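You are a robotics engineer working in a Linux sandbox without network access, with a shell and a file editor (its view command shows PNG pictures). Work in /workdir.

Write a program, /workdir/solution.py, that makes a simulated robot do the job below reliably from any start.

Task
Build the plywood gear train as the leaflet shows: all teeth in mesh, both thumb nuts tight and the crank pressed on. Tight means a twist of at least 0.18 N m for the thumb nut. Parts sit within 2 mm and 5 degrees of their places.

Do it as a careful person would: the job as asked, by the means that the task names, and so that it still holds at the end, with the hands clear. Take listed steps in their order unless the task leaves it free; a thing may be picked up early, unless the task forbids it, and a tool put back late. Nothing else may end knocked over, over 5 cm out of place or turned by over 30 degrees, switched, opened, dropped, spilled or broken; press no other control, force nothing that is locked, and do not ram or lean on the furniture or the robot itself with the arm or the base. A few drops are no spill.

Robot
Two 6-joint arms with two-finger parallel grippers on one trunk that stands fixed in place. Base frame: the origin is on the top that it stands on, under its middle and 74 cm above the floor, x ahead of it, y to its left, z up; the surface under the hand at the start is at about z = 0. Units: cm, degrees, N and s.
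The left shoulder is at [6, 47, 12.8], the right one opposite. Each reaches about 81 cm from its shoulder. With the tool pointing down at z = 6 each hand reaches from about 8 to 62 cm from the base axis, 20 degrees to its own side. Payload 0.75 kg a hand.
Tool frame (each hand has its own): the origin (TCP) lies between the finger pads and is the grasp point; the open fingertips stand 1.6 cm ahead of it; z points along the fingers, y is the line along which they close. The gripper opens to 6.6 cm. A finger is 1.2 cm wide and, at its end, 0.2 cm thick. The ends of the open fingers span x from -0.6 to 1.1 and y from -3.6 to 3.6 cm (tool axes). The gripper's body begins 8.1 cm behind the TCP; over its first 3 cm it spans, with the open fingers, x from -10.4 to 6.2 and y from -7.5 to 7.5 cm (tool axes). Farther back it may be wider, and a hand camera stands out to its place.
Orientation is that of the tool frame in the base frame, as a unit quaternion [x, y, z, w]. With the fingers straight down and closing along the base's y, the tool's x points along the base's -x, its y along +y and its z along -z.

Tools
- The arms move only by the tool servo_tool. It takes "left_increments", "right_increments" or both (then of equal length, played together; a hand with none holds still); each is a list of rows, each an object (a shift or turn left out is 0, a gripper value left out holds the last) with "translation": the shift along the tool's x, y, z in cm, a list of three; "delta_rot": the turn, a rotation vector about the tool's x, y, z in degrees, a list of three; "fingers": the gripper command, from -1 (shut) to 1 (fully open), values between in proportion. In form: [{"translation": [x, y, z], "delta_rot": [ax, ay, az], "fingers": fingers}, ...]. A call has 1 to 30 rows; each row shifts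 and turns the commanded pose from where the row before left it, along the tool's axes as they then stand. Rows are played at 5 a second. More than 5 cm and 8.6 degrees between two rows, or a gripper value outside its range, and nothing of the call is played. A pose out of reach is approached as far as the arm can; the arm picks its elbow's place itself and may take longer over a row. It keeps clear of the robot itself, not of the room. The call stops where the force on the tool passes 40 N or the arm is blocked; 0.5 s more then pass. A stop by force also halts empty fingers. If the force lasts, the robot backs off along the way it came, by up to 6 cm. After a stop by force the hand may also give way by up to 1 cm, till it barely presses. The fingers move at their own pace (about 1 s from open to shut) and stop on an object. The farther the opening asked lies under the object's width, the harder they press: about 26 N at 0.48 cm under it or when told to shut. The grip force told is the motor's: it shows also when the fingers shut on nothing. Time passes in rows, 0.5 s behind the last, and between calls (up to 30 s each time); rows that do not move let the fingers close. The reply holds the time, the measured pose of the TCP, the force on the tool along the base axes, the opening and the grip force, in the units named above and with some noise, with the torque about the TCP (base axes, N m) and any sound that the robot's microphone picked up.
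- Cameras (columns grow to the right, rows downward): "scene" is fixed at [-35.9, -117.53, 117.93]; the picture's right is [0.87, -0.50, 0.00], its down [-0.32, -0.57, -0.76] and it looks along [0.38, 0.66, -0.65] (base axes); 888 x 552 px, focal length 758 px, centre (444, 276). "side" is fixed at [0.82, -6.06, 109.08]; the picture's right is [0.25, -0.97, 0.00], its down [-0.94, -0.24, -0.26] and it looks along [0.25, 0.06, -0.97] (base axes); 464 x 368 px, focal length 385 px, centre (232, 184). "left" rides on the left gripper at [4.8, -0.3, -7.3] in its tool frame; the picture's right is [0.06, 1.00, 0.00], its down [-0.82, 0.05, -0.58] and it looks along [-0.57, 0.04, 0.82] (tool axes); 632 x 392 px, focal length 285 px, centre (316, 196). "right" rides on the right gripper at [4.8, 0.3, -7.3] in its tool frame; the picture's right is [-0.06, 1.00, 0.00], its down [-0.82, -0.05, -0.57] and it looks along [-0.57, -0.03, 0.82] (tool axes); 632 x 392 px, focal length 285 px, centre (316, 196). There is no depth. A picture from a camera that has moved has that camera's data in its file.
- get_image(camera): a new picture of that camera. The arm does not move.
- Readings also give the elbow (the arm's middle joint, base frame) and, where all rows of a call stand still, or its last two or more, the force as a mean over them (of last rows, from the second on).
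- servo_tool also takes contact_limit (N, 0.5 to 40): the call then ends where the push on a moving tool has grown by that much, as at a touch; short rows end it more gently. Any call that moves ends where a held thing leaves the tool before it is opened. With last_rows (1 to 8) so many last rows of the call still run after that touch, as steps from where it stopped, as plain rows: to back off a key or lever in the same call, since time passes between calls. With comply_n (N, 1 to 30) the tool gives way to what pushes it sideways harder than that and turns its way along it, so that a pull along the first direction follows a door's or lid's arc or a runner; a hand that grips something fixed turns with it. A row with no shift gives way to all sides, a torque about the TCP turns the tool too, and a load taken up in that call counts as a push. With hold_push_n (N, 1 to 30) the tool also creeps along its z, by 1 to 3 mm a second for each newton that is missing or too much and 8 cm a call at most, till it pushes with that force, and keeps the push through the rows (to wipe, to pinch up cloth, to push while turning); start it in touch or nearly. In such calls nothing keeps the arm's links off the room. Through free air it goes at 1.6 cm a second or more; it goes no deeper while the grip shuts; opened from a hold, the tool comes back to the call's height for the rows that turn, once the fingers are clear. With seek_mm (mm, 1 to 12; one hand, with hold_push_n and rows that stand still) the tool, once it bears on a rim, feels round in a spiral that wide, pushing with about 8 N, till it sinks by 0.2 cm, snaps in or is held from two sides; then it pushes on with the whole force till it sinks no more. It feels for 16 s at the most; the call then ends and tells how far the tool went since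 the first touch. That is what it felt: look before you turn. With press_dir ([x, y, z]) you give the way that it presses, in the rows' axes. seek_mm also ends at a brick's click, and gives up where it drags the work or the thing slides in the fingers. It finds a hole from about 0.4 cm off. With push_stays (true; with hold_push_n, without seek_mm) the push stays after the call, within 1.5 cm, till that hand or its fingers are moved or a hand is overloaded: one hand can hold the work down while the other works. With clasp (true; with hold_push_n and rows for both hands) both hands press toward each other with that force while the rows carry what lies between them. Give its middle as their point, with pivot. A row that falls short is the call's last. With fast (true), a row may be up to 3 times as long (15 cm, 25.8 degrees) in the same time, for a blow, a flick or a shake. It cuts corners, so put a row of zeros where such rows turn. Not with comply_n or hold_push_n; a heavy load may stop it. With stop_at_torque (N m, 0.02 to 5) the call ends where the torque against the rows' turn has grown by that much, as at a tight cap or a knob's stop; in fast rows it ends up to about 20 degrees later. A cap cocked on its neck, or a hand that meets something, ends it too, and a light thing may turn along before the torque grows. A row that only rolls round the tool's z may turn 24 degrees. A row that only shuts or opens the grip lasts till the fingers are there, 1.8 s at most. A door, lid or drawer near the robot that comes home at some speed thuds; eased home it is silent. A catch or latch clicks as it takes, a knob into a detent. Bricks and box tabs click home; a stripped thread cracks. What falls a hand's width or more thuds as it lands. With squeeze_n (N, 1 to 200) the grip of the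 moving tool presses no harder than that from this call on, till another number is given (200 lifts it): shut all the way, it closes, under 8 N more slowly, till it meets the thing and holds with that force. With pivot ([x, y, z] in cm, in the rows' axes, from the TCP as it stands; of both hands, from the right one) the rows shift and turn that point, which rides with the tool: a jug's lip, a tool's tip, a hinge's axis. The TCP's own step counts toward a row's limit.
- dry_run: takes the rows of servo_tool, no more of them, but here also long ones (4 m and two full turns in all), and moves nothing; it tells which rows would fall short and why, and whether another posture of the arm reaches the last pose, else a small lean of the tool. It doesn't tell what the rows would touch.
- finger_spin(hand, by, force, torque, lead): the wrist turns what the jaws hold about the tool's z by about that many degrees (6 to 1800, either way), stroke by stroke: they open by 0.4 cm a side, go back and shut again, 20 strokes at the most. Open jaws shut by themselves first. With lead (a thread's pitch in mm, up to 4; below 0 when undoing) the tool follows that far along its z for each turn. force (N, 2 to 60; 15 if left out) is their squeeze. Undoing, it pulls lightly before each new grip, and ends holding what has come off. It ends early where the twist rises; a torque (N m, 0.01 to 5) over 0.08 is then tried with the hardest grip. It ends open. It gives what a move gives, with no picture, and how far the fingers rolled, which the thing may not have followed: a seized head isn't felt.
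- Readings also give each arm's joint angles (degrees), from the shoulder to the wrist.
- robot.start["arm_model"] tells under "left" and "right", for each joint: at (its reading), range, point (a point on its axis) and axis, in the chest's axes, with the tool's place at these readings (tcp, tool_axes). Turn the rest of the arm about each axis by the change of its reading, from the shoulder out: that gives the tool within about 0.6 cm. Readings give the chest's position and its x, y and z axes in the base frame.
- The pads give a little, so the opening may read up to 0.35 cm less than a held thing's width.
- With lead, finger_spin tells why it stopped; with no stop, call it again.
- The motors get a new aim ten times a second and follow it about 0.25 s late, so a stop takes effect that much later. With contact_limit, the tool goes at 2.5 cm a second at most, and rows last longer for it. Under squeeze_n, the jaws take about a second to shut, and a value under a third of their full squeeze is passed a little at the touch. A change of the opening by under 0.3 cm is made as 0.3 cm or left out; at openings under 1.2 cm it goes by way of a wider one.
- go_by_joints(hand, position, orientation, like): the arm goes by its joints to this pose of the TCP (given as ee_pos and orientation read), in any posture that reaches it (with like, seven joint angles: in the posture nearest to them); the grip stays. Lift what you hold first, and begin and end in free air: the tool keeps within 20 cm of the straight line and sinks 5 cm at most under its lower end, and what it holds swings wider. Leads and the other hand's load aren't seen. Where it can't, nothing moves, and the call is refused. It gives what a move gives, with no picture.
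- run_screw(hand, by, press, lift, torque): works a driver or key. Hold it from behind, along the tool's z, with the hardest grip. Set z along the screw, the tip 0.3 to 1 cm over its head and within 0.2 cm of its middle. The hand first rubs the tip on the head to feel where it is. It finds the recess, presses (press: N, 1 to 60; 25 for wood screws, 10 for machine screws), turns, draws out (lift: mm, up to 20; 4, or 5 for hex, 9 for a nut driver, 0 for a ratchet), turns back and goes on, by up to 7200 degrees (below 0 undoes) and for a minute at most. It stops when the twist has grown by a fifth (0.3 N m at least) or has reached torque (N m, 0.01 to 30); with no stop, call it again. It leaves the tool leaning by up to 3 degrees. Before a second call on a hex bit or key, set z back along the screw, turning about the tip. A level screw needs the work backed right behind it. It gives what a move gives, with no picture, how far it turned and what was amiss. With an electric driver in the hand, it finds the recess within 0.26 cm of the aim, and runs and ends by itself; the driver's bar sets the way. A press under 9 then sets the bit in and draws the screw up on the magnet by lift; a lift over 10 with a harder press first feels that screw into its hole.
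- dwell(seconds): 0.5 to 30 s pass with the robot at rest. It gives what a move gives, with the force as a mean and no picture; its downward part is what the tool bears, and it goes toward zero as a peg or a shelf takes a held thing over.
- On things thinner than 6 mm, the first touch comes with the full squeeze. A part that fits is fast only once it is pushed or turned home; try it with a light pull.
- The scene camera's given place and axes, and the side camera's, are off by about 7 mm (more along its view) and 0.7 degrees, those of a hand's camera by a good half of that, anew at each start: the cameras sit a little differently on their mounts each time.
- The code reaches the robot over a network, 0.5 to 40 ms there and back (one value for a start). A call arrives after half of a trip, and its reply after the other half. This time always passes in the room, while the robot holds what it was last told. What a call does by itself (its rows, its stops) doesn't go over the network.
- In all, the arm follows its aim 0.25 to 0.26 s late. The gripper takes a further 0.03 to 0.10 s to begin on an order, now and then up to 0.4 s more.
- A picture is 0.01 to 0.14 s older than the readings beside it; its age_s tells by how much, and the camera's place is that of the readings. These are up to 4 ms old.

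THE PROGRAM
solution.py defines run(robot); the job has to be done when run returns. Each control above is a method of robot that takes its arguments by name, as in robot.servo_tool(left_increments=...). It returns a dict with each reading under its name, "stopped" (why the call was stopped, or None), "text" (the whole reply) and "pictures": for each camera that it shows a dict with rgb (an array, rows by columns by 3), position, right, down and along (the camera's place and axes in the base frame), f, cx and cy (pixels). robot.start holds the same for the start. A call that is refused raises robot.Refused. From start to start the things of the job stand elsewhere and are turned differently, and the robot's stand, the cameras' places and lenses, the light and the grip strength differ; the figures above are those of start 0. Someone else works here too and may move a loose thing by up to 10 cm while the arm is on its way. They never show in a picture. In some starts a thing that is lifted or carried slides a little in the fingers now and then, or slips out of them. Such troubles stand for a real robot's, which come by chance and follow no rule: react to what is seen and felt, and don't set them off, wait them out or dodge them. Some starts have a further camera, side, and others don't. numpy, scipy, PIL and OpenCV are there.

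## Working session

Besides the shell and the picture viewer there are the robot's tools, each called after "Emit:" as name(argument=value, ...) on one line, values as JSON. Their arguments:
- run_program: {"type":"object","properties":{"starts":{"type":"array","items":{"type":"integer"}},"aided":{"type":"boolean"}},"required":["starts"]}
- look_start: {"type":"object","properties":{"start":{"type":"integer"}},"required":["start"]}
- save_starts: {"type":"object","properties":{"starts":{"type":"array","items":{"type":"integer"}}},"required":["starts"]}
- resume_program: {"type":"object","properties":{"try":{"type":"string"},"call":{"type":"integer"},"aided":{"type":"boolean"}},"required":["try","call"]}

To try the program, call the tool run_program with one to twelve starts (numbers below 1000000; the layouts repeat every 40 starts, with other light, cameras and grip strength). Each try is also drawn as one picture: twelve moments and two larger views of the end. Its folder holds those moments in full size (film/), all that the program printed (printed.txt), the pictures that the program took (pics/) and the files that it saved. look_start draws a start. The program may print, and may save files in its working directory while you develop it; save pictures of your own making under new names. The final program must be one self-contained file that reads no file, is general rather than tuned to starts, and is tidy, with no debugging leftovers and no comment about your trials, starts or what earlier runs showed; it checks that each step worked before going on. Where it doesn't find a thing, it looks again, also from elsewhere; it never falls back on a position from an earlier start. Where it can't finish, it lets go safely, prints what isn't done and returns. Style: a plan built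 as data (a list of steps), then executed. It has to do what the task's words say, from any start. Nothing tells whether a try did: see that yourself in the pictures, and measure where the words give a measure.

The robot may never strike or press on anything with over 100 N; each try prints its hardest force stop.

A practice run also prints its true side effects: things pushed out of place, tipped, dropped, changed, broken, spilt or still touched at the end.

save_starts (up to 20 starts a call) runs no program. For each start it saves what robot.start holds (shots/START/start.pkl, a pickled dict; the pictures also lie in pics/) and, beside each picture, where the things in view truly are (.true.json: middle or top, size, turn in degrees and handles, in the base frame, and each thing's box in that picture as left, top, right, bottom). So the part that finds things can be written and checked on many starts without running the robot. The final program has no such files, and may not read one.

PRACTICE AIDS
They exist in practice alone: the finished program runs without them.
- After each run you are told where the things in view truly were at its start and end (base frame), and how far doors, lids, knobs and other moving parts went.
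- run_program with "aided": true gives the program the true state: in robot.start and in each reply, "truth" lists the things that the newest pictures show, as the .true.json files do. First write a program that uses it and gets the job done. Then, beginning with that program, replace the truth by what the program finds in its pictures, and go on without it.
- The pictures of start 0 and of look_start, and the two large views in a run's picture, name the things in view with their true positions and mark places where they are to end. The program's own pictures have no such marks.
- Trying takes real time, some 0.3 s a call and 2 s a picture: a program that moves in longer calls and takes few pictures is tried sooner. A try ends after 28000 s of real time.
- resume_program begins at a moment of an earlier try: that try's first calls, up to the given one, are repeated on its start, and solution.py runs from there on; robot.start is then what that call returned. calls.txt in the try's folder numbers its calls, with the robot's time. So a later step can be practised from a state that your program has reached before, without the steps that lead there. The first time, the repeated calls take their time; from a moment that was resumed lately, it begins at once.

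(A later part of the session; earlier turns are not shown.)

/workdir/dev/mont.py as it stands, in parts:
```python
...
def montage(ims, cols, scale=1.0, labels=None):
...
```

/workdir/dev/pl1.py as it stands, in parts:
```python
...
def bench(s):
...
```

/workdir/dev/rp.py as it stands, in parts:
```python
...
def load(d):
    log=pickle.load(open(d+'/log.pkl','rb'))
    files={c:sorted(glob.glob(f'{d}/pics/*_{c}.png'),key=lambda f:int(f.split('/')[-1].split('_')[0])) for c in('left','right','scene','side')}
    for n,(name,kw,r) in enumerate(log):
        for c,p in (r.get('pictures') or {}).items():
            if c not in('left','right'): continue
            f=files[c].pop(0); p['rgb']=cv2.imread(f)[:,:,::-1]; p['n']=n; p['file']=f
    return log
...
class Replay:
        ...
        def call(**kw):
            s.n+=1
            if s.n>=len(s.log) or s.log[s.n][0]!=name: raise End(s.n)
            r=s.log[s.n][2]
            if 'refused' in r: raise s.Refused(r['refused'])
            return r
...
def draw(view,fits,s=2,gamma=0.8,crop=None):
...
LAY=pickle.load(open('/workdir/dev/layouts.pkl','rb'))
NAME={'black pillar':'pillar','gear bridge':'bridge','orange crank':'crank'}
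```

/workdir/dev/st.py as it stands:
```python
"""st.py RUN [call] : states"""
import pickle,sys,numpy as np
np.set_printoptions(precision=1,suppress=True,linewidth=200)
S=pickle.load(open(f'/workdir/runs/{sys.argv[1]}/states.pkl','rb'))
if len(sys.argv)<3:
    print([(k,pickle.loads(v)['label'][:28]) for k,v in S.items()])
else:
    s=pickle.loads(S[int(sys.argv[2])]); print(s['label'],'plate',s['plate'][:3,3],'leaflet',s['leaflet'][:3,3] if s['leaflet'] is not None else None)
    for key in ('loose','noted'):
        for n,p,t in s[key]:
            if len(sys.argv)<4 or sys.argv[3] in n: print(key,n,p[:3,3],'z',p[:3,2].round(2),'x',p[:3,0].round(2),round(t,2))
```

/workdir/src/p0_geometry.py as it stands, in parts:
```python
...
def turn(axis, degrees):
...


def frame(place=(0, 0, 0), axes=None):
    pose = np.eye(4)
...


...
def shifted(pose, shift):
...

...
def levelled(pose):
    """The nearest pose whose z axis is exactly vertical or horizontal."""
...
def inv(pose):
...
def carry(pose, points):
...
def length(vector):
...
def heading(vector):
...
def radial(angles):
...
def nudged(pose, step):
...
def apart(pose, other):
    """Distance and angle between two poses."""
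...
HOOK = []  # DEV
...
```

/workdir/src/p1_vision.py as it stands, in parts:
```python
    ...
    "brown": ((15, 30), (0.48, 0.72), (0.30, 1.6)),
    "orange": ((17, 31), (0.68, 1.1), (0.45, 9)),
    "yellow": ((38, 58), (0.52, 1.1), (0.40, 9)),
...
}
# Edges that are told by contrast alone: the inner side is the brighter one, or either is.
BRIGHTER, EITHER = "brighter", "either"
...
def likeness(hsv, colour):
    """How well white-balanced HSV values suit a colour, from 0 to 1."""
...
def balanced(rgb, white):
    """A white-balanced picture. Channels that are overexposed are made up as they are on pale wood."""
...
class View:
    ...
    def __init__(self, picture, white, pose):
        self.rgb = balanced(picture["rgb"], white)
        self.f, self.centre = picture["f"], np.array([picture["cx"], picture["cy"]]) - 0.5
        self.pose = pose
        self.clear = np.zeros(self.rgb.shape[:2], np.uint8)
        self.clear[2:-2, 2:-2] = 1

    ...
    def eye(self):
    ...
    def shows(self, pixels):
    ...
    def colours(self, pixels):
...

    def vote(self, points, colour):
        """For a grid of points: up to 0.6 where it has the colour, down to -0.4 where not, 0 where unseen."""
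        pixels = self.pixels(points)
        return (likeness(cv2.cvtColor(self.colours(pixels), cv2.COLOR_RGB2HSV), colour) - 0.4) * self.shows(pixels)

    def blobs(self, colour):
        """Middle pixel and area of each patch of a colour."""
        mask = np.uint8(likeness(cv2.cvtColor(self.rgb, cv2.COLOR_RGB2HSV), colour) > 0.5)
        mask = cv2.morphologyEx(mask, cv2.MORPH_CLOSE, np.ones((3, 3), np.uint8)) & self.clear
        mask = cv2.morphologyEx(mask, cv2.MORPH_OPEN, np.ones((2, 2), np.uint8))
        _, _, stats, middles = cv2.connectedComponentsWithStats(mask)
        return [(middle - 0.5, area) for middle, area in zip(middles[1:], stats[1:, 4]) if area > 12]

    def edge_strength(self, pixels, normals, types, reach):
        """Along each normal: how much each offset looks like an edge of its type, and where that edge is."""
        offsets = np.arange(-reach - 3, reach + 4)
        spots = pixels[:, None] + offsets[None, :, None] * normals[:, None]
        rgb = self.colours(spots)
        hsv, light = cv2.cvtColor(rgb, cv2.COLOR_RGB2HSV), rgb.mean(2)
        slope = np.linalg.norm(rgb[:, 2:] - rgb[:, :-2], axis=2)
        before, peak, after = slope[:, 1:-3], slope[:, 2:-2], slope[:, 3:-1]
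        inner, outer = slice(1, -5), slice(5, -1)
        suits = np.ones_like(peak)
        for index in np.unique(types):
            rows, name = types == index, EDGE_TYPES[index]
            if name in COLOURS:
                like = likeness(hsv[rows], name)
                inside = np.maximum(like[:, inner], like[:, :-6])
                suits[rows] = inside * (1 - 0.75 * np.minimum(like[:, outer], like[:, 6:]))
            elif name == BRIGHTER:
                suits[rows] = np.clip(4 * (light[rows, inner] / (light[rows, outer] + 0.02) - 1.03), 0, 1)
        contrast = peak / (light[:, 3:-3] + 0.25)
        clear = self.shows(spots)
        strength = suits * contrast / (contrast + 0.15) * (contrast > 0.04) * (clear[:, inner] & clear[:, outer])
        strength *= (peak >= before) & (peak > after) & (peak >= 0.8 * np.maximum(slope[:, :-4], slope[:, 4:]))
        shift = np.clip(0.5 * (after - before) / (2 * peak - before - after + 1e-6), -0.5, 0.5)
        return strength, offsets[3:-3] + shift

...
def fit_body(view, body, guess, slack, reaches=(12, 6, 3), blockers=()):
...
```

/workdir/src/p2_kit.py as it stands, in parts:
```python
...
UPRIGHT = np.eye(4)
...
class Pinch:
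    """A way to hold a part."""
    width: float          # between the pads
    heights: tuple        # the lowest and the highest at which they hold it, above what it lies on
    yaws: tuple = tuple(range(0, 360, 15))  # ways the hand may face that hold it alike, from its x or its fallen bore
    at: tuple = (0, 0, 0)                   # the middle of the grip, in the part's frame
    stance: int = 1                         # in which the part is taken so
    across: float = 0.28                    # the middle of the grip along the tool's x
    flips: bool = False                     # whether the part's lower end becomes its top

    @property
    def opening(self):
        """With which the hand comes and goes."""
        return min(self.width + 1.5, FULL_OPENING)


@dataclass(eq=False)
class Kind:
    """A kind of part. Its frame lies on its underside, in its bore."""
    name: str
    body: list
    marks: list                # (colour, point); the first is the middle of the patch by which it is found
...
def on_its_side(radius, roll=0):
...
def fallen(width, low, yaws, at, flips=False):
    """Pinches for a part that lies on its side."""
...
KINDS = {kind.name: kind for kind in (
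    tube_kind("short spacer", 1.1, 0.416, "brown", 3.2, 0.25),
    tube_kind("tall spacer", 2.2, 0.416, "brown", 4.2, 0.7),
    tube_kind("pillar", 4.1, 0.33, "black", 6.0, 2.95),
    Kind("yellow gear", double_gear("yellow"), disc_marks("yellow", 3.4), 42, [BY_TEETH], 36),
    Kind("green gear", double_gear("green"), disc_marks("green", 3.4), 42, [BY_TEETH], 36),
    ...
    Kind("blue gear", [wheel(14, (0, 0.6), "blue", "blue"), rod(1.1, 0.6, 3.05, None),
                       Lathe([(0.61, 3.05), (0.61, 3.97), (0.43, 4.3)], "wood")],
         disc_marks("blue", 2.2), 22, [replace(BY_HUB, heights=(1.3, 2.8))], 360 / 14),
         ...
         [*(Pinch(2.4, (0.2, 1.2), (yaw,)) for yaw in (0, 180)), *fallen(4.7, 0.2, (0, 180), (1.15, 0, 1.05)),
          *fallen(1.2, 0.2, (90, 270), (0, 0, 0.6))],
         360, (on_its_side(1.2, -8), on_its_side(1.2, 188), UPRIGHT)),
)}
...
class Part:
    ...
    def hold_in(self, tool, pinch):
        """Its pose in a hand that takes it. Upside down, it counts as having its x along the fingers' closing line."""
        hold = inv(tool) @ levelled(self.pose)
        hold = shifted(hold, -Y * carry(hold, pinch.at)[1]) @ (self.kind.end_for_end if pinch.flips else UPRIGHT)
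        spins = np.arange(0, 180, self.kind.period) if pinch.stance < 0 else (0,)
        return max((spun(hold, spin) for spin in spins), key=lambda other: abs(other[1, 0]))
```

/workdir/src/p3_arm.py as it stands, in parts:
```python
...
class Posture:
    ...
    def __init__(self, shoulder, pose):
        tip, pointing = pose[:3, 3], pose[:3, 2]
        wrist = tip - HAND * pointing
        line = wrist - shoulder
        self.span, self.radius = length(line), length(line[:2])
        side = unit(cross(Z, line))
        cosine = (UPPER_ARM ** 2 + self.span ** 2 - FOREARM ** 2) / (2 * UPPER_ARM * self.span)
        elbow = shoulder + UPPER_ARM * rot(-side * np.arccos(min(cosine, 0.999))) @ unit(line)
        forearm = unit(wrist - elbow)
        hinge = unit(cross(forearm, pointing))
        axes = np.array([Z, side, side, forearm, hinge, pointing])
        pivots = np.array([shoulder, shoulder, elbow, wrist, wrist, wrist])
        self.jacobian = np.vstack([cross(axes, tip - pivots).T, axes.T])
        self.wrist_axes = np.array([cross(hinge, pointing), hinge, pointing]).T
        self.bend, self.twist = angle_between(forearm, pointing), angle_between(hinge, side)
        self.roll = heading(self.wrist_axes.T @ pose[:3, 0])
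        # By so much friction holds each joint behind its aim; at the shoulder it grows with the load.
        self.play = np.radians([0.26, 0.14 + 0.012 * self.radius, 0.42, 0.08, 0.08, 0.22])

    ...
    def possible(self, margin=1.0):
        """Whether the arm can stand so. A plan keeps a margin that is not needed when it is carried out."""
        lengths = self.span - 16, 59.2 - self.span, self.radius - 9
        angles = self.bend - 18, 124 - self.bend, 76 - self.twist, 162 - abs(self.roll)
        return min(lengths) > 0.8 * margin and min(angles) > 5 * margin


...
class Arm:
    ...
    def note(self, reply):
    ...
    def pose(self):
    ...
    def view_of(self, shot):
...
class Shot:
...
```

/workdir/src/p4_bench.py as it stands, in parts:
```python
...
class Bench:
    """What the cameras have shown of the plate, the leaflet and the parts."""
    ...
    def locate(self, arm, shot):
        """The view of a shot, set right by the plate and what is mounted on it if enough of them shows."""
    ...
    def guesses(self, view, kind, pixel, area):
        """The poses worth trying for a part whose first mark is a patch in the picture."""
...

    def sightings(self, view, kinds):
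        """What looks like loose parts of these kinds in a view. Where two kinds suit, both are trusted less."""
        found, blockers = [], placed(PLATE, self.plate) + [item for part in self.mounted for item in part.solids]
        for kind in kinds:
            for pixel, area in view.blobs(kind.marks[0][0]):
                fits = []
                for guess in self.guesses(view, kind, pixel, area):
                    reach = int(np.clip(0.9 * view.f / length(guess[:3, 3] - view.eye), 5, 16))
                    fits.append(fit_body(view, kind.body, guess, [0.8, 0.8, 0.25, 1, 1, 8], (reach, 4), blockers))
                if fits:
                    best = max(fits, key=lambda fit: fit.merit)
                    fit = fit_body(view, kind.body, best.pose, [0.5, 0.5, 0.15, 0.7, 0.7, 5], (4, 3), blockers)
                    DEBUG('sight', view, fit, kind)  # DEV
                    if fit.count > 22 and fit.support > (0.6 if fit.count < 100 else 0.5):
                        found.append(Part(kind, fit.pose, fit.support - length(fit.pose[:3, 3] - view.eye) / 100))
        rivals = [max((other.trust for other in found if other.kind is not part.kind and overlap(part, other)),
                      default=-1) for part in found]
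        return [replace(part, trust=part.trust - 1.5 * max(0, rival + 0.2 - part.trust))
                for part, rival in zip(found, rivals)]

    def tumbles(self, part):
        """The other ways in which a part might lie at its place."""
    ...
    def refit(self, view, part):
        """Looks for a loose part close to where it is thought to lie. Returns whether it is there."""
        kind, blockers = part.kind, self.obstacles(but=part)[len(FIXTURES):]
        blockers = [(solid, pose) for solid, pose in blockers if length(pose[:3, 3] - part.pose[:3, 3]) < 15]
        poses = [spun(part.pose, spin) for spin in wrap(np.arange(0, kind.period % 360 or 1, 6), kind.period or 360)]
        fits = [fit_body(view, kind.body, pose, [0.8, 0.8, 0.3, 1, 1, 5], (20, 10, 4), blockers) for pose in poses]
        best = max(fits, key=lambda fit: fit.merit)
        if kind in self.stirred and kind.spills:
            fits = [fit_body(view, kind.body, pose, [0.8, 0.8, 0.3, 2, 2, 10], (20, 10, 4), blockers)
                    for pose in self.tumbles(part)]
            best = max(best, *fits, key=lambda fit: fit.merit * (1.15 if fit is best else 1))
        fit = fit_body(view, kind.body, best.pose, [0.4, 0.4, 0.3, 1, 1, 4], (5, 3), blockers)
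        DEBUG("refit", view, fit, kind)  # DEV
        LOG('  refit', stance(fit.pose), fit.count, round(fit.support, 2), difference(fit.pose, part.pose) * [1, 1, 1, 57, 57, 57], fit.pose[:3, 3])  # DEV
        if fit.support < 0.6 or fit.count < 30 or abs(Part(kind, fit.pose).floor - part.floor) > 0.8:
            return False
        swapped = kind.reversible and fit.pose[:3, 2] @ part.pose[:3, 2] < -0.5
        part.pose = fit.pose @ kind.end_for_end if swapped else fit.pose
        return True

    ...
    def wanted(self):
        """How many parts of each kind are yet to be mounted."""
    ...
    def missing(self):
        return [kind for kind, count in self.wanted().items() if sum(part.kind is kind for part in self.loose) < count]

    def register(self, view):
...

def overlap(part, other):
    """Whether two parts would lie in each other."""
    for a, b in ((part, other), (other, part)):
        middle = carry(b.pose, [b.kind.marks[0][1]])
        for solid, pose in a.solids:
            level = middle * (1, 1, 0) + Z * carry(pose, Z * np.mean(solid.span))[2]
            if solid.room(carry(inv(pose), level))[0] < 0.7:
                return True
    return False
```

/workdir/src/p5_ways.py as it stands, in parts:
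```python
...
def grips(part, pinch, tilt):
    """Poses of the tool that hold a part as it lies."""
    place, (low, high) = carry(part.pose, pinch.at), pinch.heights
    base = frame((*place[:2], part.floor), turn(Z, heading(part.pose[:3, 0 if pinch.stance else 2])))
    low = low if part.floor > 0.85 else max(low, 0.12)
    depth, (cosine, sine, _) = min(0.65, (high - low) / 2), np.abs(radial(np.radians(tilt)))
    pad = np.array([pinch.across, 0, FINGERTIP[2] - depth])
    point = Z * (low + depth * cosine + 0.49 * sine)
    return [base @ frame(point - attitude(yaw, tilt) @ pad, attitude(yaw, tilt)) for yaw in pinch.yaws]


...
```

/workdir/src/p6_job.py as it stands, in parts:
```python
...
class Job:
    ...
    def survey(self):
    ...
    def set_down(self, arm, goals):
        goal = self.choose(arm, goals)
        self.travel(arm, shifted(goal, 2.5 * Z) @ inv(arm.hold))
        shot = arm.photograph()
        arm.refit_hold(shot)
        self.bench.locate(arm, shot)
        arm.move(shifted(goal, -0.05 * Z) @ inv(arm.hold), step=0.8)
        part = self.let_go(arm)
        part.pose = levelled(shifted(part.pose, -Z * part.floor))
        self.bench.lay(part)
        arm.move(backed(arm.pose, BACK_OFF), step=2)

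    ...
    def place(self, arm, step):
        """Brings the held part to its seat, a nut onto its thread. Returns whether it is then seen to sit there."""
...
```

```bash
cd /workdir; python - <<'E'
def sub(f,a,b,n=1):
    t=open(f).read(); assert t.count(a)==n,(f,a,t.count(a)); open(f,'w').write(t.replace(a,b))
f='src/p1_vision.py'
sub(f,'''# Edges that are told''','''GLOSSY = ("yellow", "brass")  # colours that are washed out where they catch the light
# Edges that are told''')
sub(f,'''        self.rgb = balanced(picture["rgb"], white)
''','''        self.rgb, self.ceiling = balanced(picture["rgb"], white), 255 / white[1]
''')
sub(f,'''    def vote(self, points, colour):
        """For a grid of points: up to 0.6 where it has the colour, down to -0.4 where not, 0 where unseen."""
        pixels = self.pixels(points)
        return (likeness(cv2.cvtColor(self.colours(pixels), cv2.COLOR_RGB2HSV), colour) - 0.4) * self.shows(pixels)

    def blobs(self, colour):
        """Middle pixel and area of each patch of a colour."""
        mask = np.uint8(likeness(cv2.cvtColor(self.rgb, cv2.COLOR_RGB2HSV), colour) > 0.5)
        mask = cv2.morphologyEx(mask, cv2.MORPH_CLOSE, np.ones((3, 3), np.uint8)) & self.clear
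        mask = cv2.morphologyEx(mask, cv2.MORPH_OPEN, np.ones((2, 2), np.uint8))
        _, _, stats, middles = cv2.connectedComponentsWithStats(mask)
        return [(middle - 0.5, area) for middle, area in zip(middles[1:], stats[1:, 4]) if area > 12]
''','''    def glare(self, rgb, colour):
        """How far values are so overexposed that they could stand for a colour, from 0 to 1."""
        return np.clip(15 * rgb[..., 1] / self.ceiling - 13.4, 0, 1) * (colour in GLOSSY)

    def vote(self, points, colour):
        """For a grid of points: up to 0.6 where it has the colour, down to -0.4 where not, 0 where unseen."""
        pixels = self.pixels(points)
        rgb = self.colours(pixels)
        like = np.maximum(likeness(cv2.cvtColor(rgb, cv2.COLOR_RGB2HSV), colour), self.glare(rgb, colour))
        return (like - 0.4) * self.shows(pixels)

    def blobs(self, colour):
        """Middle pixel and area of each patch of a colour, without and with the glare that adjoins it."""
        like, found = likeness(cv2.cvtColor(self.rgb, cv2.COLOR_RGB2HSV), colour), {}
        for values in (like, np.maximum(like, self.glare(self.rgb, colour))):
            mask = cv2.morphologyEx(np.uint8(values > 0.5), cv2.MORPH_CLOSE, np.ones((3, 3), np.uint8)) & self.clear
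            mask = cv2.morphologyEx(mask, cv2.MORPH_OPEN, np.ones((2, 2), np.uint8))
            _, _, stats, middles = cv2.connectedComponentsWithStats(mask)
            found.update((tuple(middle), area) for middle, area in zip(middles[1:], stats[1:, 4]) if area > 12)
        return [(np.array(middle) - 0.5, area) for middle, area in found.items()]
''')
sub(f,'''                inside = np.maximum(like[:, inner], like[:, :-6])
''','''                inside = np.max([like[:, inner], like[:, :-6], self.glare(rgb[rows, :-6], name)], axis=0)
''')
f='src/p2_kit.py'
sub(f,'''    @property
    def floor(self):
        """The height of what it lies on."""
        return carry(levelled(self.pose), self.kind.points)[:, 2].min()
''','''    @property
    def lean(self):
        """The motion that has tipped it out of its level pose, if it is clearly propped up."""
        level = levelled(self.pose)
        return self.pose @ inv(level) if apart(self.pose, level)[1] > 6 else np.eye(4)

    @property
    def floor(self):
        """The height of what it lies on."""
        return carry(self.lean @ levelled(self.pose), self.kind.points)[:, 2].min()
''')
sub(f,"hold = inv(tool) @ levelled(self.pose)","hold = inv(tool) @ self.lean @ levelled(self.pose)")
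sub(f,'''          *fallen(1.2, 0.2, (90, 270), (0, 0, 0.6))],
         360, (on_its_side(1.2, -8), on_its_side(1.2, 188), UPRIGHT)),''','''          *fallen(1.2, 0.2, (90, 270), (0, 0, 0.6)),
          *(Pinch(4.7, (2.25, 3), (yaw,), (1.15, 0, 0), stance=-1) for yaw in (90, 270))],
         360, (on_its_side(1.2, -8), on_its_side(1.2, 188), UPRIGHT), (frame((0, 0, 1.62), turn(Y, 208)),)),''')
f='src/p5_ways.py'
sub(f,'''    place, (low, high) = carry(part.pose, pinch.at), pinch.heights
    base = frame((*place[:2], part.floor), turn(Z, heading(part.pose[:3, 0 if pinch.stance else 2])))
''','''    level = replace(part, pose=inv(part.lean) @ part.pose)
    place, (low, high) = carry(level.pose, pinch.at), pinch.heights
    base = part.lean @ frame((*place[:2], level.floor), turn(Z, heading(level.pose[:3, 0 if pinch.stance else 2])))
''')
f='src/p6_job.py'
sub(f,'''        part.pose = levelled(shifted(part.pose, -Z * part.floor))
''','''        part.pose = levelled(part.pose)
        part.pose = shifted(part.pose, -Z * part.floor)
''')
f='src/p3_arm.py'
sub(f,'''        self.span, self.radius = length(line), length(line[:2])
''','''        self.span, self.radius, self.bearing = length(line), length(line[:2]), heading(line)
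''')
sub(f,"162 - abs(self.roll)\n","162 - abs(self.roll), 155 - abs(self.bearing)\n")
E
python - <<'E'
import sys; sys.path.insert(0,'/workdir/src')
from p2_kit import *
r=KINDS['crank'].spills[0]; print(-r[2,:3], Part(KINDS['crank'],r).floor)
E
cat > dev/sg.py <<'E'
"""sg.py RUN state kind call call... : sightings with the kind stirred"""
from rp import *
from p6_job import *
import time
def setup(run,call):
    d='/workdir/runs/'+run; s=pickle.loads(pickle.load(open(d+'/states.pkl','rb'))[call]); log=load(d)
    class R: start=log[0][2]
    job=Job(R); b=job.bench; P=lambda p:Part(KINDS[p[0]],*p[1:])
    b.plate,b.leaflet,b.rest,b.loose,b.mounted=s['plate'],s['leaflet'],s['rest'],[P(p) for p in s['loose']],[P(p) for p in s['mounted']]
    b.noted=b.loose+[P(p) for p in s.get('noted',[])]; b.stirred={KINDS[n] for n in s.get('stirred',[])}
    for a,x in zip(job.arms,s['arms']): a.misreading.__dict__.update(x['mis']); a.mount,a.white=x['mount'],x['white']
    def view(n):
        side=log[n][1]['camera']; arm=job.arms[side=='right']
        arm.note(next(log[k][2] for k in range(n,-1,-1) if side+'_ee_pos' in log[k][2]))
        return b.locate(arm,Shot(log[n][2]['pictures'][side],arm.reading,arm.opening))
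    return job,log,view
if __name__=='__main__':
    job,log,view=setup(sys.argv[1],int(sys.argv[2])); b=job.bench; k=[k for n,k in KINDS.items() if sys.argv[3] in n][0]; b.stirred.add(k); ims=[]
    ns=[n for a in sys.argv[4:] for n in (range(int(a.split('-')[0]),int(a.split('-')[1])+1) if '-' in a else [int(a)]) if log[n][0]=='get_image']
    for n in ns:
        v=view(n); F=[]; HOOK[:]=[lambda tag,v,f,k:F.append(f)]; t=time.time()
        S=b.sightings(v,[k]); HOOK[:]=[]
        print(n,[(p.pose[:3,3].round(1).tolist(),(p.pose[:3,2]).round(2).tolist(),round(float(p.trust),2),round(float(p.floor),1)) for p in S],[(f.count,round(f.support,2)) for f in F],f'{time.time()-t:.1f}s'); ims.append(draw(v,F,1))
    cv2.imwrite('/workdir/tmp/m.png',montage(ims[:9],3,.8,ns))
E
cd dev; python sg.py 030_start29 115 green 129-141; python sg.py 029_start25 446 crank 463-473;  python sg.py 030_start34 419 nut 435 441 453 459
```

```text
[-0.46947156 -0.          0.88294759] -0.11918785742640936
129 [] [(55, 0.37)] 0.2s
131 [] [(117, 0.41)] 0.3s
133 [] [(72, 0.39)] 0.2s
135 [] [(104, 0.38)] 0.3s
137 [] [(111, 0.39)] 0.3s
139 [] [(130, 0.47)] 0.3s
141 [] [(102, 0.49)] 0.3s
463 [] [] 0.0s
465 [([46.1, -12.2, 1.5], [-0.37, 0.31, -0.87], 0.53, -0.2)] [(136, 0.83)] 0.6s
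467 [] [(55, 0.37)] 0.6s
469 [] [(86, 0.51)] 0.6s
471 [([46.1, -12.1, 1.4], [-0.35, 0.31, -0.88], 0.28, -0.3)] [(123, 0.73)] 0.5s
473 [] [] 0.0s
435 [([27.9, 3.7, 2.9], [-0.94, 0.35, -0.0], 0.07, 1.6)] [(37, 0.64)] 0.5s
441 [] [(35, 0.55)] 0.7s
453 [] [] 0.0s
459 [] [] 0.0s
```

```bash
cd /workdir; python - <<'E'
def sub(f,a,b,n=1):
    t=open(f).read(); assert t.count(a)==n,(f,a,t.count(a)); open(f,'w').write(t.replace(a,b))
f='src/p4_bench.py'
sub(f,'''                fits = []
                for guess in self.guesses(view, kind, pixel, area):
                    reach = int(np.clip(0.9 * view.f / length(guess[:3, 3] - view.eye), 5, 16))
                    fits.append(fit_body(view, kind.body, guess, [0.8, 0.8, 0.25, 1, 1, 8], (reach, 4), blockers))
                if fits:
                    best = max(fits, key=lambda fit: fit.merit)
                    fit = fit_body(view, kind.body, best.pose, [0.5, 0.5, 0.15, 0.7, 0.7, 5], (4, 3), blockers)
''','''                fits = []
                for guess in self.guesses(view, kind, pixel, area):
                    reach = int(np.clip(0.9 * view.f / length(guess[:3, 3] - view.eye), 5, 16))
                    fits.append(fit_body(view, kind.body, guess, [0.8, 0.8, 0.25, 1, 1, 8], (reach, 4), blockers))
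                if fits:
                    best = self.propped(kind, fits, max(fits, key=lambda fit: fit.merit))
                    fit = fit_body(view, kind.body, best.pose, [0.5, 0.5, 0.15, 0.7, 0.7, 5], (4, 3), blockers)
''')
sub(f,'''    def sightings(self, view, kinds):''','''    def propped(self, kind, fits, best):
        """The best of some fits, or a clearly better one in which a part that may have fallen lies askew."""
        if kind not in self.stirred or best.support > 0.8:
            return best
        starts = [fit.pose for fit in sorted(fits, key=lambda fit: -fit.merit)[:4]]
        tips = [np.zeros(6), *(np.r_[0.6 * Z, 0.2 * axis] for axis in (X, Y, -X, -Y))]
        fits = [fit_body(best.view, kind.body, nudged(pose, tip), [1, 1, 1, 10, 10, 8], (12, 8, 5, 3), best.blockers)
                for pose, tip in product(starts, tips)]
        return max(best, *fits, key=lambda fit: fit.merit * (1.3 if fit is best else 1))

    def sightings(self, view, kinds):''')
sub(f,'''        fit = fit_body(view, kind.body, best.pose, [0.4, 0.4, 0.3, 1, 1, 4], (5, 3), blockers)
''','''        best = self.propped(kind, [best], best)
        fit = fit_body(view, kind.body, best.pose, [0.4, 0.4, 0.3, 1, 1, 4], (5, 3), blockers)
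''')
E
cd dev; python sg.py 030_start29 115 green 129-147
```

```text
129 [] [(92, 0.58)] 1.0s
131 [([38.7, 15.8, 0.7], [0.22, 0.01, 0.98], 0.25, -0.2)] [(168, 0.61)] 1.2s
133 [([38.6, 15.7, 0.9], [0.22, -0.0, 0.98], 0.23, -0.1)] [(120, 0.51)] 1.1s
135 [] [(134, 0.49)] 1.2s
137 [([38.6, 15.7, 0.9], [0.21, 0.0, 0.98], 0.15, -0.0)] [(164, 0.57)] 1.2s
139 [([38.6, 15.7, 0.7], [0.2, -0.0, 0.98], 0.31, -0.1)] [(187, 0.68)] 1.0s
141 [([38.7, 15.8, 0.7], [0.21, 0.0, 0.98], 0.41, -0.2)] [(159, 0.78)] 0.9s
143 [([38.5, 15.7, 0.9], [0.23, 0.01, 0.97], 0.09, -0.0)] [(147, 0.54)] 1.1s
145 [] [] 0.0s
147 [] [] 0.0s
```

View /workdir/tmp/m.png

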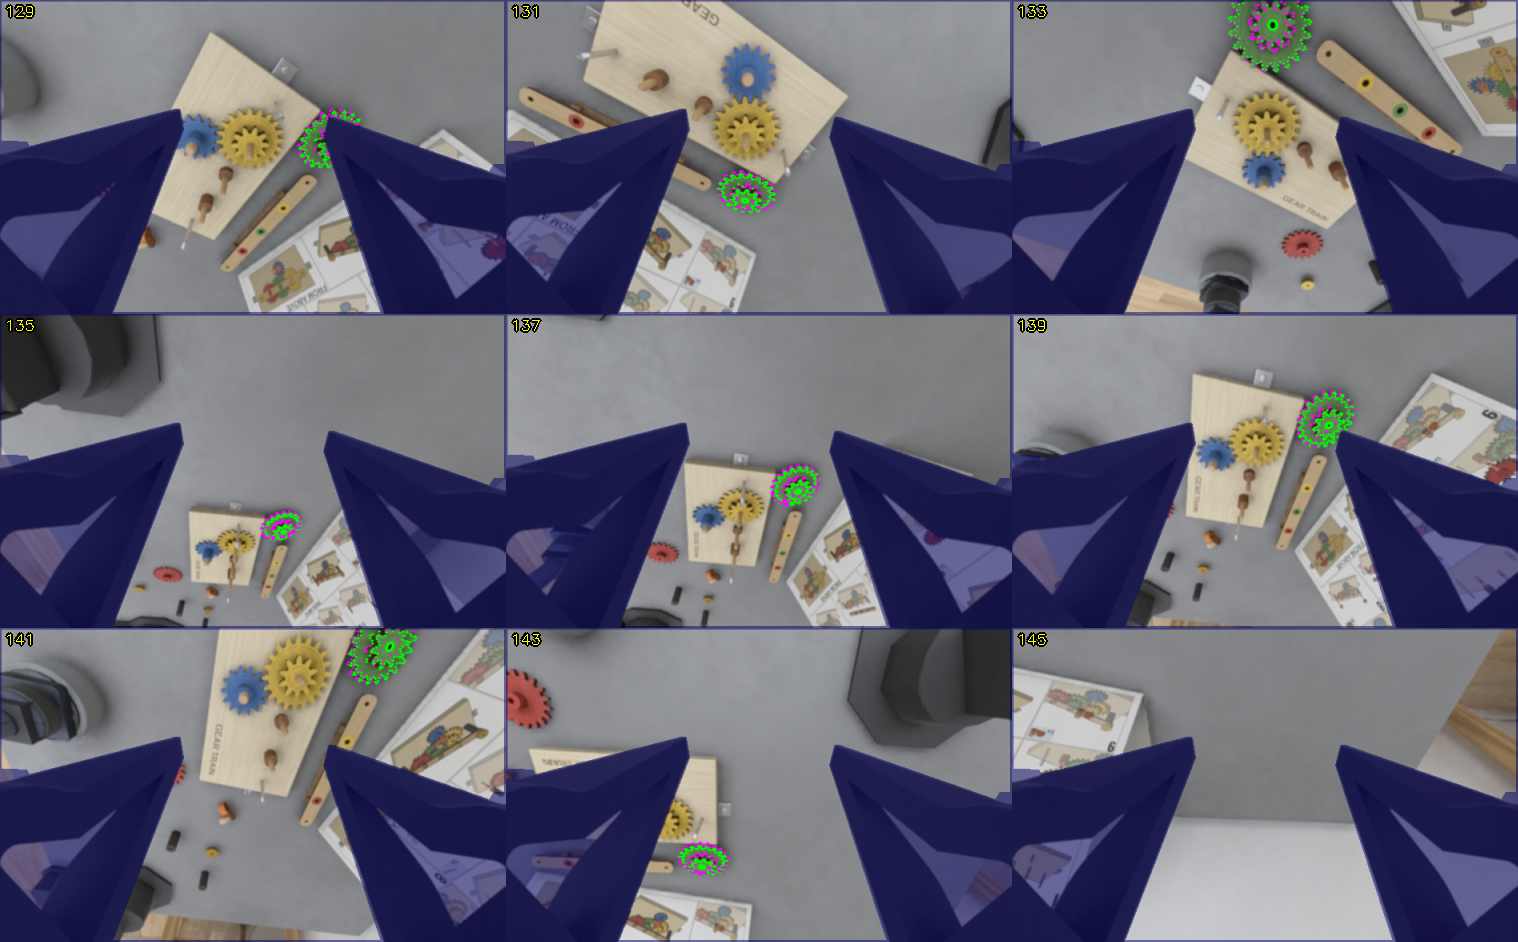

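```bash
cd /workdir; python - <<'E'
import glob,re
T=[]
for f in glob.glob('runs/0[23]*/dbg.txt'):
    for l in open(f):
        if 'survey' in l:
            T+=[(float(t),n,f.split('/')[1]) for n,t in re.findall(r"\('([a-z ]+)', \[.*?\], (-?[\d.]+)\)",l)]
print(len(T),sorted(T)[:14])
def sub(f,a,b,n=1):
    t=open(f).read(); assert t.count(a)==n,(f,a,t.count(a)); open(f,'w').write(t.replace(a,b))
f='src/p4_bench.py'
sub(f,'''        if kind in self.stirred and kind.spills:
            fits = [fit_body(view, kind.body, pose, [0.8, 0.8, 0.3, 2, 2, 10], (20, 10, 4), blockers)
                    for pose in self.tumbles(part)]
            best = max(best, *fits, key=lambda fit: fit.merit * (1.15 if fit is best else 1))
        best = self.propped(kind, [best], best)
''','''        if kind in self.stirred and kind.spills:
            fits += [fit_body(view, kind.body, pose, [0.8, 0.8, 0.3, 2, 2, 10], (20, 10, 4), blockers)
                     for pose in self.tumbles(part)]
        best = self.propped(kind, fits, max(fits, key=lambda fit: fit.merit * (1.15 if fit is best else 1)))
''')
sub(f,'''        return [kind for kind, count in self.wanted().items() if sum(part.kind is kind for part in self.loose) < count]
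''','''        """The kinds of which fewer parts have been seen well than are wanted."""
        seen = [part.kind for part in self.loose if part.trust > 0.2]
        return [kind for kind, count in self.wanted().items() if seen.count(kind) < count]
''')
sub(f,'''        if fit.support < 0.6 or fit.count < 30 or abs(''','''        if not convincing(fit) or abs(''')
sub(f,'''if fit.count > 22 and fit.support > (0.6 if fit.count < 100 else 0.5):''','''if convincing(fit):''')
sub(f,'''def overlap(part, other):''','''def convincing(fit):
    return fit.count > 22 and fit.support > (0.6 if fit.count < 100 else 0.5)


def overlap(part, other):''')
E
cd dev; cat > sv2.py <<'E'
"""replays surveys through the current code: errors against the truth, false sightings, trust"""
from rp import *
from p6_job import *
import time
Job.search=lambda *a:None
for d in [d for a in sys.argv[1:] for d in sorted(glob.glob(f'/workdir/runs/{a}'))]:
    s=int(d.split('start')[1]); job=Job(Replay(d)); t=time.time()
    job.survey(); b=job.bench; off=b.plate[:2,3]-LAY[s%40]['plate'][:2,3]
    truth=[(NAME.get(t['name'],t['name']),np.array(t['centre'][:2])) for t in LAY[s%40]['things']]
    ok=lambda p:any(n==p.kind.name and length(p.pose[:2,3]-off-c)<(3 if n=='crank' else 1.8) for n,c in truth)
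    print(s,'missing',[k.name for k in b.missing()],'min trust %.2f'%min(p.trust for p in b.loose),'false',[(p.kind.name,round(float(p.trust),2),'LOOSE'*(p in b.loose)) for p in b.noted if not ok(p) and (p.trust>0.1 or p in b.loose)],f'{time.time()-t:.0f}s',flush=True)
E
python sv2.py '030_*' '028_start1'
```

```text
551 [(0.19, 'tall spacer', '030_start27'), (0.21, 'red gear', '029_start15'), (0.22, 'green gear', '030_start26'), (0.22, 'red gear', '028_start15'), (0.22, 'yellow gear', '027_start23'), (0.23, 'bridge', '023_start16'), (0.23, 'green gear', '021_start4'), (0.23, 'green gear', '027_start7'), (0.24, 'yellow gear', '021_start0'), (0.25, 'crank', '027_start21'), (0.25, 'crank', '030_start37'), (0.26, 'bridge', '022_start8'), (0.26, 'bridge', '023_start8'), (0.26, 'green gear', '030_start28')]
26 missing [] min trust 0.22 false [] 16s
27 missing ['tall spacer'] min trust 0.19 false [('short spacer', 0.42, '')] 18s
28 missing [] min trust 0.26 false [] 21s
29 missing [] min trust 0.27 false [('short spacer', 0.4, ''), ('tall spacer', 0.29, ''), ('pillar', 0.18, '')] 18s
30 missing [] min trust 0.34 false [('tall spacer', 0.21, '')] 20s
31 missing [] min trust 0.34 false [('short spacer', 0.23, '')] 15s
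32 missing [] min trust 0.36 false [] 18s
33 missing [] min trust 0.32 false [('short spacer', 0.26, ''), ('green gear', 0.16, ''), ('short spacer', 0.38, ''), ('pillar', 0.27, ''), ('green gear', 0.32, 'LOOSE'), ('blue gear', 0.2, ''), ('short spacer', 0.53, ''), ('tall spacer', 0.51, 'LOOSE'), ('bridge', 0.12, ''), ('short spacer', 0.55, 'LOOSE'), ('pillar', 0.42, ''), ('yellow gear', 0.2, ''), ('blue gear', 0.39, 'LOOSE'), ('bridge', 0.2, ''), ('thumb nut', 0.45, ''), ('thumb nut', 0.41, ''), ('tall spacer', 0.46, ''), ('pillar', 0.49, ''), ('green gear', 0.24, ''), ('pillar', 0.25, ''), ('yellow gear', 0.19, ''), ('red gear', 0.34, 'LOOSE'), ('thumb nut', 0.51, ''), ('crank', 0.34, ''), ('short spacer', 0.24, ''), ('tall spacer', 0.16, ''), ('pillar', 0.42, ''), ('yellow gear', 0.35, ''), ('red gear', 0.34, ''), ('bridge', 0.15, ''), ('thumb nut', 0.45, ''), ('thumb nut', 0.45, ''), ('thumb nut', 0.45, ''), ('crank', 0.5, 'LOOSE'), ('short spacer', 0.31, ''), ('tall spacer', 0.24, ''), ('yellow gear', 0.41, 'LOOSE'), ('blue gear', 0.16, ''), ('short spacer', 0.45, ''), ('tall spacer', 0.4, ''), ('pillar', 0.59, 'LOOSE'), ('blue gear', 0.28, ''), ('bridge', 0.46, 'LOOSE'), ('pillar', 0.52, ''), ('pillar', 0.41, 'LOOSE'), ('yellow gear', 0.39, ''), ('red gear', 0.25, ''), ('blue gear', 0.29, ''), ('bridge', 0.17, ''), ('thumb nut', 0.53, 'LOOSE'), ('thumb nut', 0.59, 'LOOSE'), ('crank', 0.31, '')] 17s
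34 missing ['blue gear', 'thumb nut', 'crank'] min trust 0.18 false [('tall spacer', 0.22, '')] 20s
35 missing [] min trust 0.28 false [('short spacer', 0.37, '')] 18s
36 missing [] min trust 0.31 false [] 14s
37 missing [] min trust 0.25 false [] 18s
1 missing [] min trust 0.35 false [('short spacer', 0.3, ''), ('tall spacer', 0.32, '')] 20s
```

```bash
cd /workdir/dev; python -c "
import pickle
print(pickle.load(open('layouts.pkl','rb'))[33]['plate'][:2,3])"; python st.py 030_start33 | cut -c1-40; cat > sv3.py <<'E'
from rp import *
from p6_job import *
Job.search=lambda *a:None
d='/workdir/runs/'+sys.argv[1]; s=int(d.split('start')[1]); job=Job(Replay(d)); V=[]; F={}
old=Bench.register
def reg(self,v): V.append(v); old(self,v)
Bench.register=reg; HOOK[:]=[lambda tag,v,f,k:F.setdefault(id(v),[]).append(f) if tag=='sight' else 0]
job.survey(); b=job.bench; off=b.plate[:2,3]-LAY[s%40]['plate'][:2,3]; ims=[]
for t in LAY[s%40]['things']:
    n=NAME.get(t['name'],t['name'])
    if not any(a in n for a in sys.argv[2:]): continue
    c=np.array(t['centre'])+np.r_[off,0]; k=KINDS[n]
    for i,v in enumerate(V):
        px=v.pixels(c)
        if v.shows(px) and length(c-v.eye)<50:
            f=[f for f in F.get(id(v),[]) if f.model[0][0] is k.body and length(f.pose[:3,3]-c)<3]
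            pts=v.pixels(c+k.radius*(.65 if n!='crank' else .2)*radial(np.arange(8)*np.pi/4)); hsv=cv2.cvtColor(v.colours(pts[None]),cv2.COLOR_RGB2HSV)[0]
            print(n,i,round(length(c-v.eye)),np.median(hsv,0),[(x.count,round(x.support,2)) for x in f]); ims.append(draw(v,f,2,crop=(*px,110,90)))
cv2.imwrite('/workdir/tmp/m.png',montage(ims[:21],7,1,list(range(len(ims)))))
E
python sv3.py 030_start34 blue nut crank
```

```text
[33.5 -9.1]
[(22, 'mount mount the short spacer'), (
blue gear 1 38 [216.36   0.5    1.18] [(93, 0.6)]
blue gear 4 32 [216.71   0.54   0.96] [(84, 0.55)]
thumb nut 3 46 [40.98  0.59  0.9 ] [(100, 1.0)]
thumb nut 5 47 [51.16  0.49  1.2 ] [(98, 0.98), (98, 0.98)]
thumb nut 6 38 [49.46  0.34  1.29] [(91, 0.91), (91, 0.91)]
thumb nut 7 33 [49.27  0.52  1.03] [(96, 1.0)]
thumb nut 9 37 [44.4   0.61  0.87] [(100, 1.0)]
thumb nut 6 43 [291.47   0.08   1.38] []
crank 5 49 [40.65  0.07  0.84] [(106, 0.6)]
crank 7 38 [40.7   0.11  0.7 ] []
```

View /workdir/tmp/m.png

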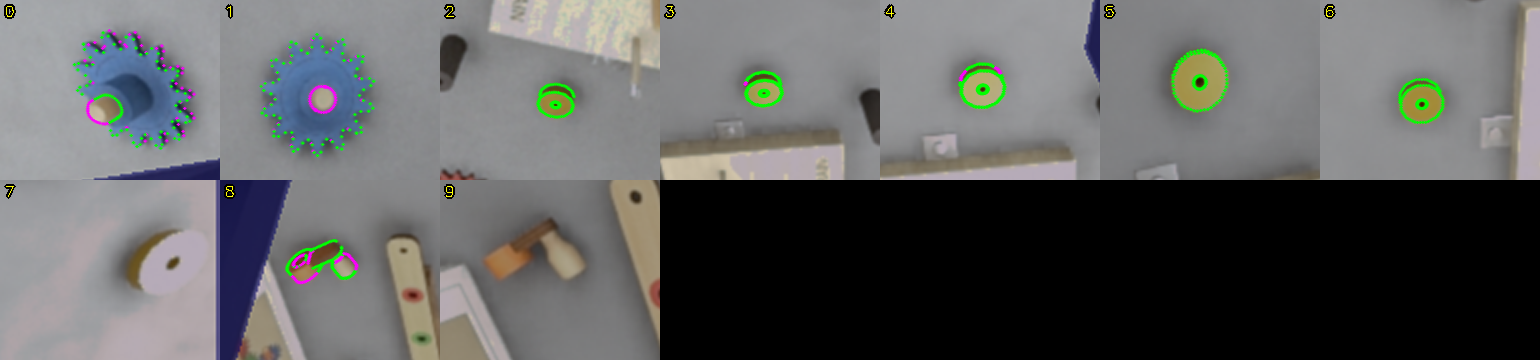

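```bash
cd /workdir/dev; cat > hub.py <<'E'
from sg import *
import re
for d in sorted(glob.glob('/workdir/runs/030_start*'))+['/workdir/runs/027_start20','/workdir/runs/027_start7']:
    run=d.split('/')[-1]; S=pickle.load(open(d+'/states.pkl','rb')); first=min(S)
    job,log,view=setup(run,first); p=[p for p in job.bench.loose if p.kind.name=='crank'][0]; o=[]
    for n in range(1,first+1):
        if log[n][0]!='get_image': continue
        side=log[n][1]['camera']; arm=job.arms[side=='right']; arm.note(next(log[k][2] for k in range(n,-1,-1) if side+'_ee_pos' in log[k][2]))
        v=arm.view_of(Shot(log[n][2]['pictures'][side],arm.reading,arm.opening)); c=carry(p.pose,(0,0,.6))
        if v.shows(v.pixels(c)) and length(c-v.eye)<42:
            px=v.pixels(c)+np.array([(a,b) for a in(-3,0,3) for b in(-3,0,3)]); h=np.median(cv2.cvtColor(v.colours(px[None]),cv2.COLOR_RGB2HSV)[0],0)
            o.append('%d/%.2f/%.2f'%tuple(h)+'*'*int(log[n][2]['pictures'][side]['rgb'][int(px[4][1]),int(px[4][0]),0]>250))
    print(run[4:],int(job.arms[1].white[1]),*o[:5])
E
python hub.py
```

```text
start26 131 25/0.76/1.12 26/0.69/1.42
start27 176 25/0.69/1.18
start28 189 26/0.67/1.07 27/0.60/1.28*
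start29 141 23/0.73/1.09 25/0.74/1.48 23/0.75/1.05
start30 186 25/0.68/0.97 27/0.68/1.36*
start31 163 29/0.68/1.45*
start32 172 24/0.69/1.20 26/0.66/1.43*
start33 146 24/0.75/1.30 24/0.76/1.33
start34 201 27/0.62/1.19* 24/0.73/0.71 26/0.70/1.14 25/0.69/1.16
start35 167 26/0.70/1.34 29/0.62/1.43* 27/0.66/1.43*
start36 138 24/0.72/1.26 25/0.68/1.64
start37 170 29/0.66/1.42*
start20 160 24/0.70/1.27 26/0.71/1.55* 26/0.69/1.50
start7 174 22/0.69/0.72 28/0.64/1.34*
```

```bash
cd /workdir; sed -i 's/"orange": ((17, 31), (0.68, 1.1)/"orange": ((17, 32), (0.60, 1.1)/' src/p1_vision.py; sed -i 's/(0.43, 4.3)\], "wood")/(0.43, 4.3)], EITHER)/' src/p2_kit.py; cd dev; sed -i "s/off=b.plate\[:2,3\]-LAY\[s%40\]\['plate'\]\[:2,3\]/off=b.plate[:2,3]-((35,-10.5) if s%40==33 else LAY[s%40]['plate'][:2,3])/" sv2.py; python sv2.py '030_*' '027_*' | cut -c1-200
```

```text
26 missing [] min trust 0.22 false [] 19s
27 missing ['tall spacer'] min trust 0.19 false [('short spacer', 0.42, '')] 19s
28 missing [] min trust 0.26 false [] 23s
29 missing [] min trust 0.27 false [('short spacer', 0.4, ''), ('tall spacer', 0.29, ''), ('pillar', 0.18, '')] 20s
30 missing [] min trust 0.34 false [('tall spacer', 0.21, '')] 23s
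31 missing [] min trust 0.34 false [('short spacer', 0.23, '')] 19s
32 missing [] min trust 0.36 false [] 20s
33 missing [] min trust 0.32 false [('tall spacer', 0.16, '')] 20s
34 missing ['thumb nut'] min trust 0.35 false [('tall spacer', 0.22, '')] 22s
35 missing [] min trust 0.28 false [('short spacer', 0.37, '')] 20s
36 missing [] min trust 0.31 false [] 18s
37 missing [] min trust 0.32 false [] 20s
17 missing [] min trust 0.31 false [('short spacer', 0.24, '')] 19s
19 missing [] min trust 0.30 false [] 18s
20 missing [] min trust 0.34 false [] 19s
21 missing [] min trust 0.32 false [] 21s
22 missing [] min trust 0.35 false [] 21s
23 missing [] min trust 0.22 false [] 22s
24 missing [] min trust 0.31 false [('yellow gear', 0.32, ''), ('blue gear', 0.15, ''), ('short spacer', 0.23, ''), ('yellow gear', 0.4, 'LOOSE'), ('green gear', 0.21, ''), ('blue gear', 0.26, ''), ('
7 missing [] min trust 0.23 false [] 23s
```

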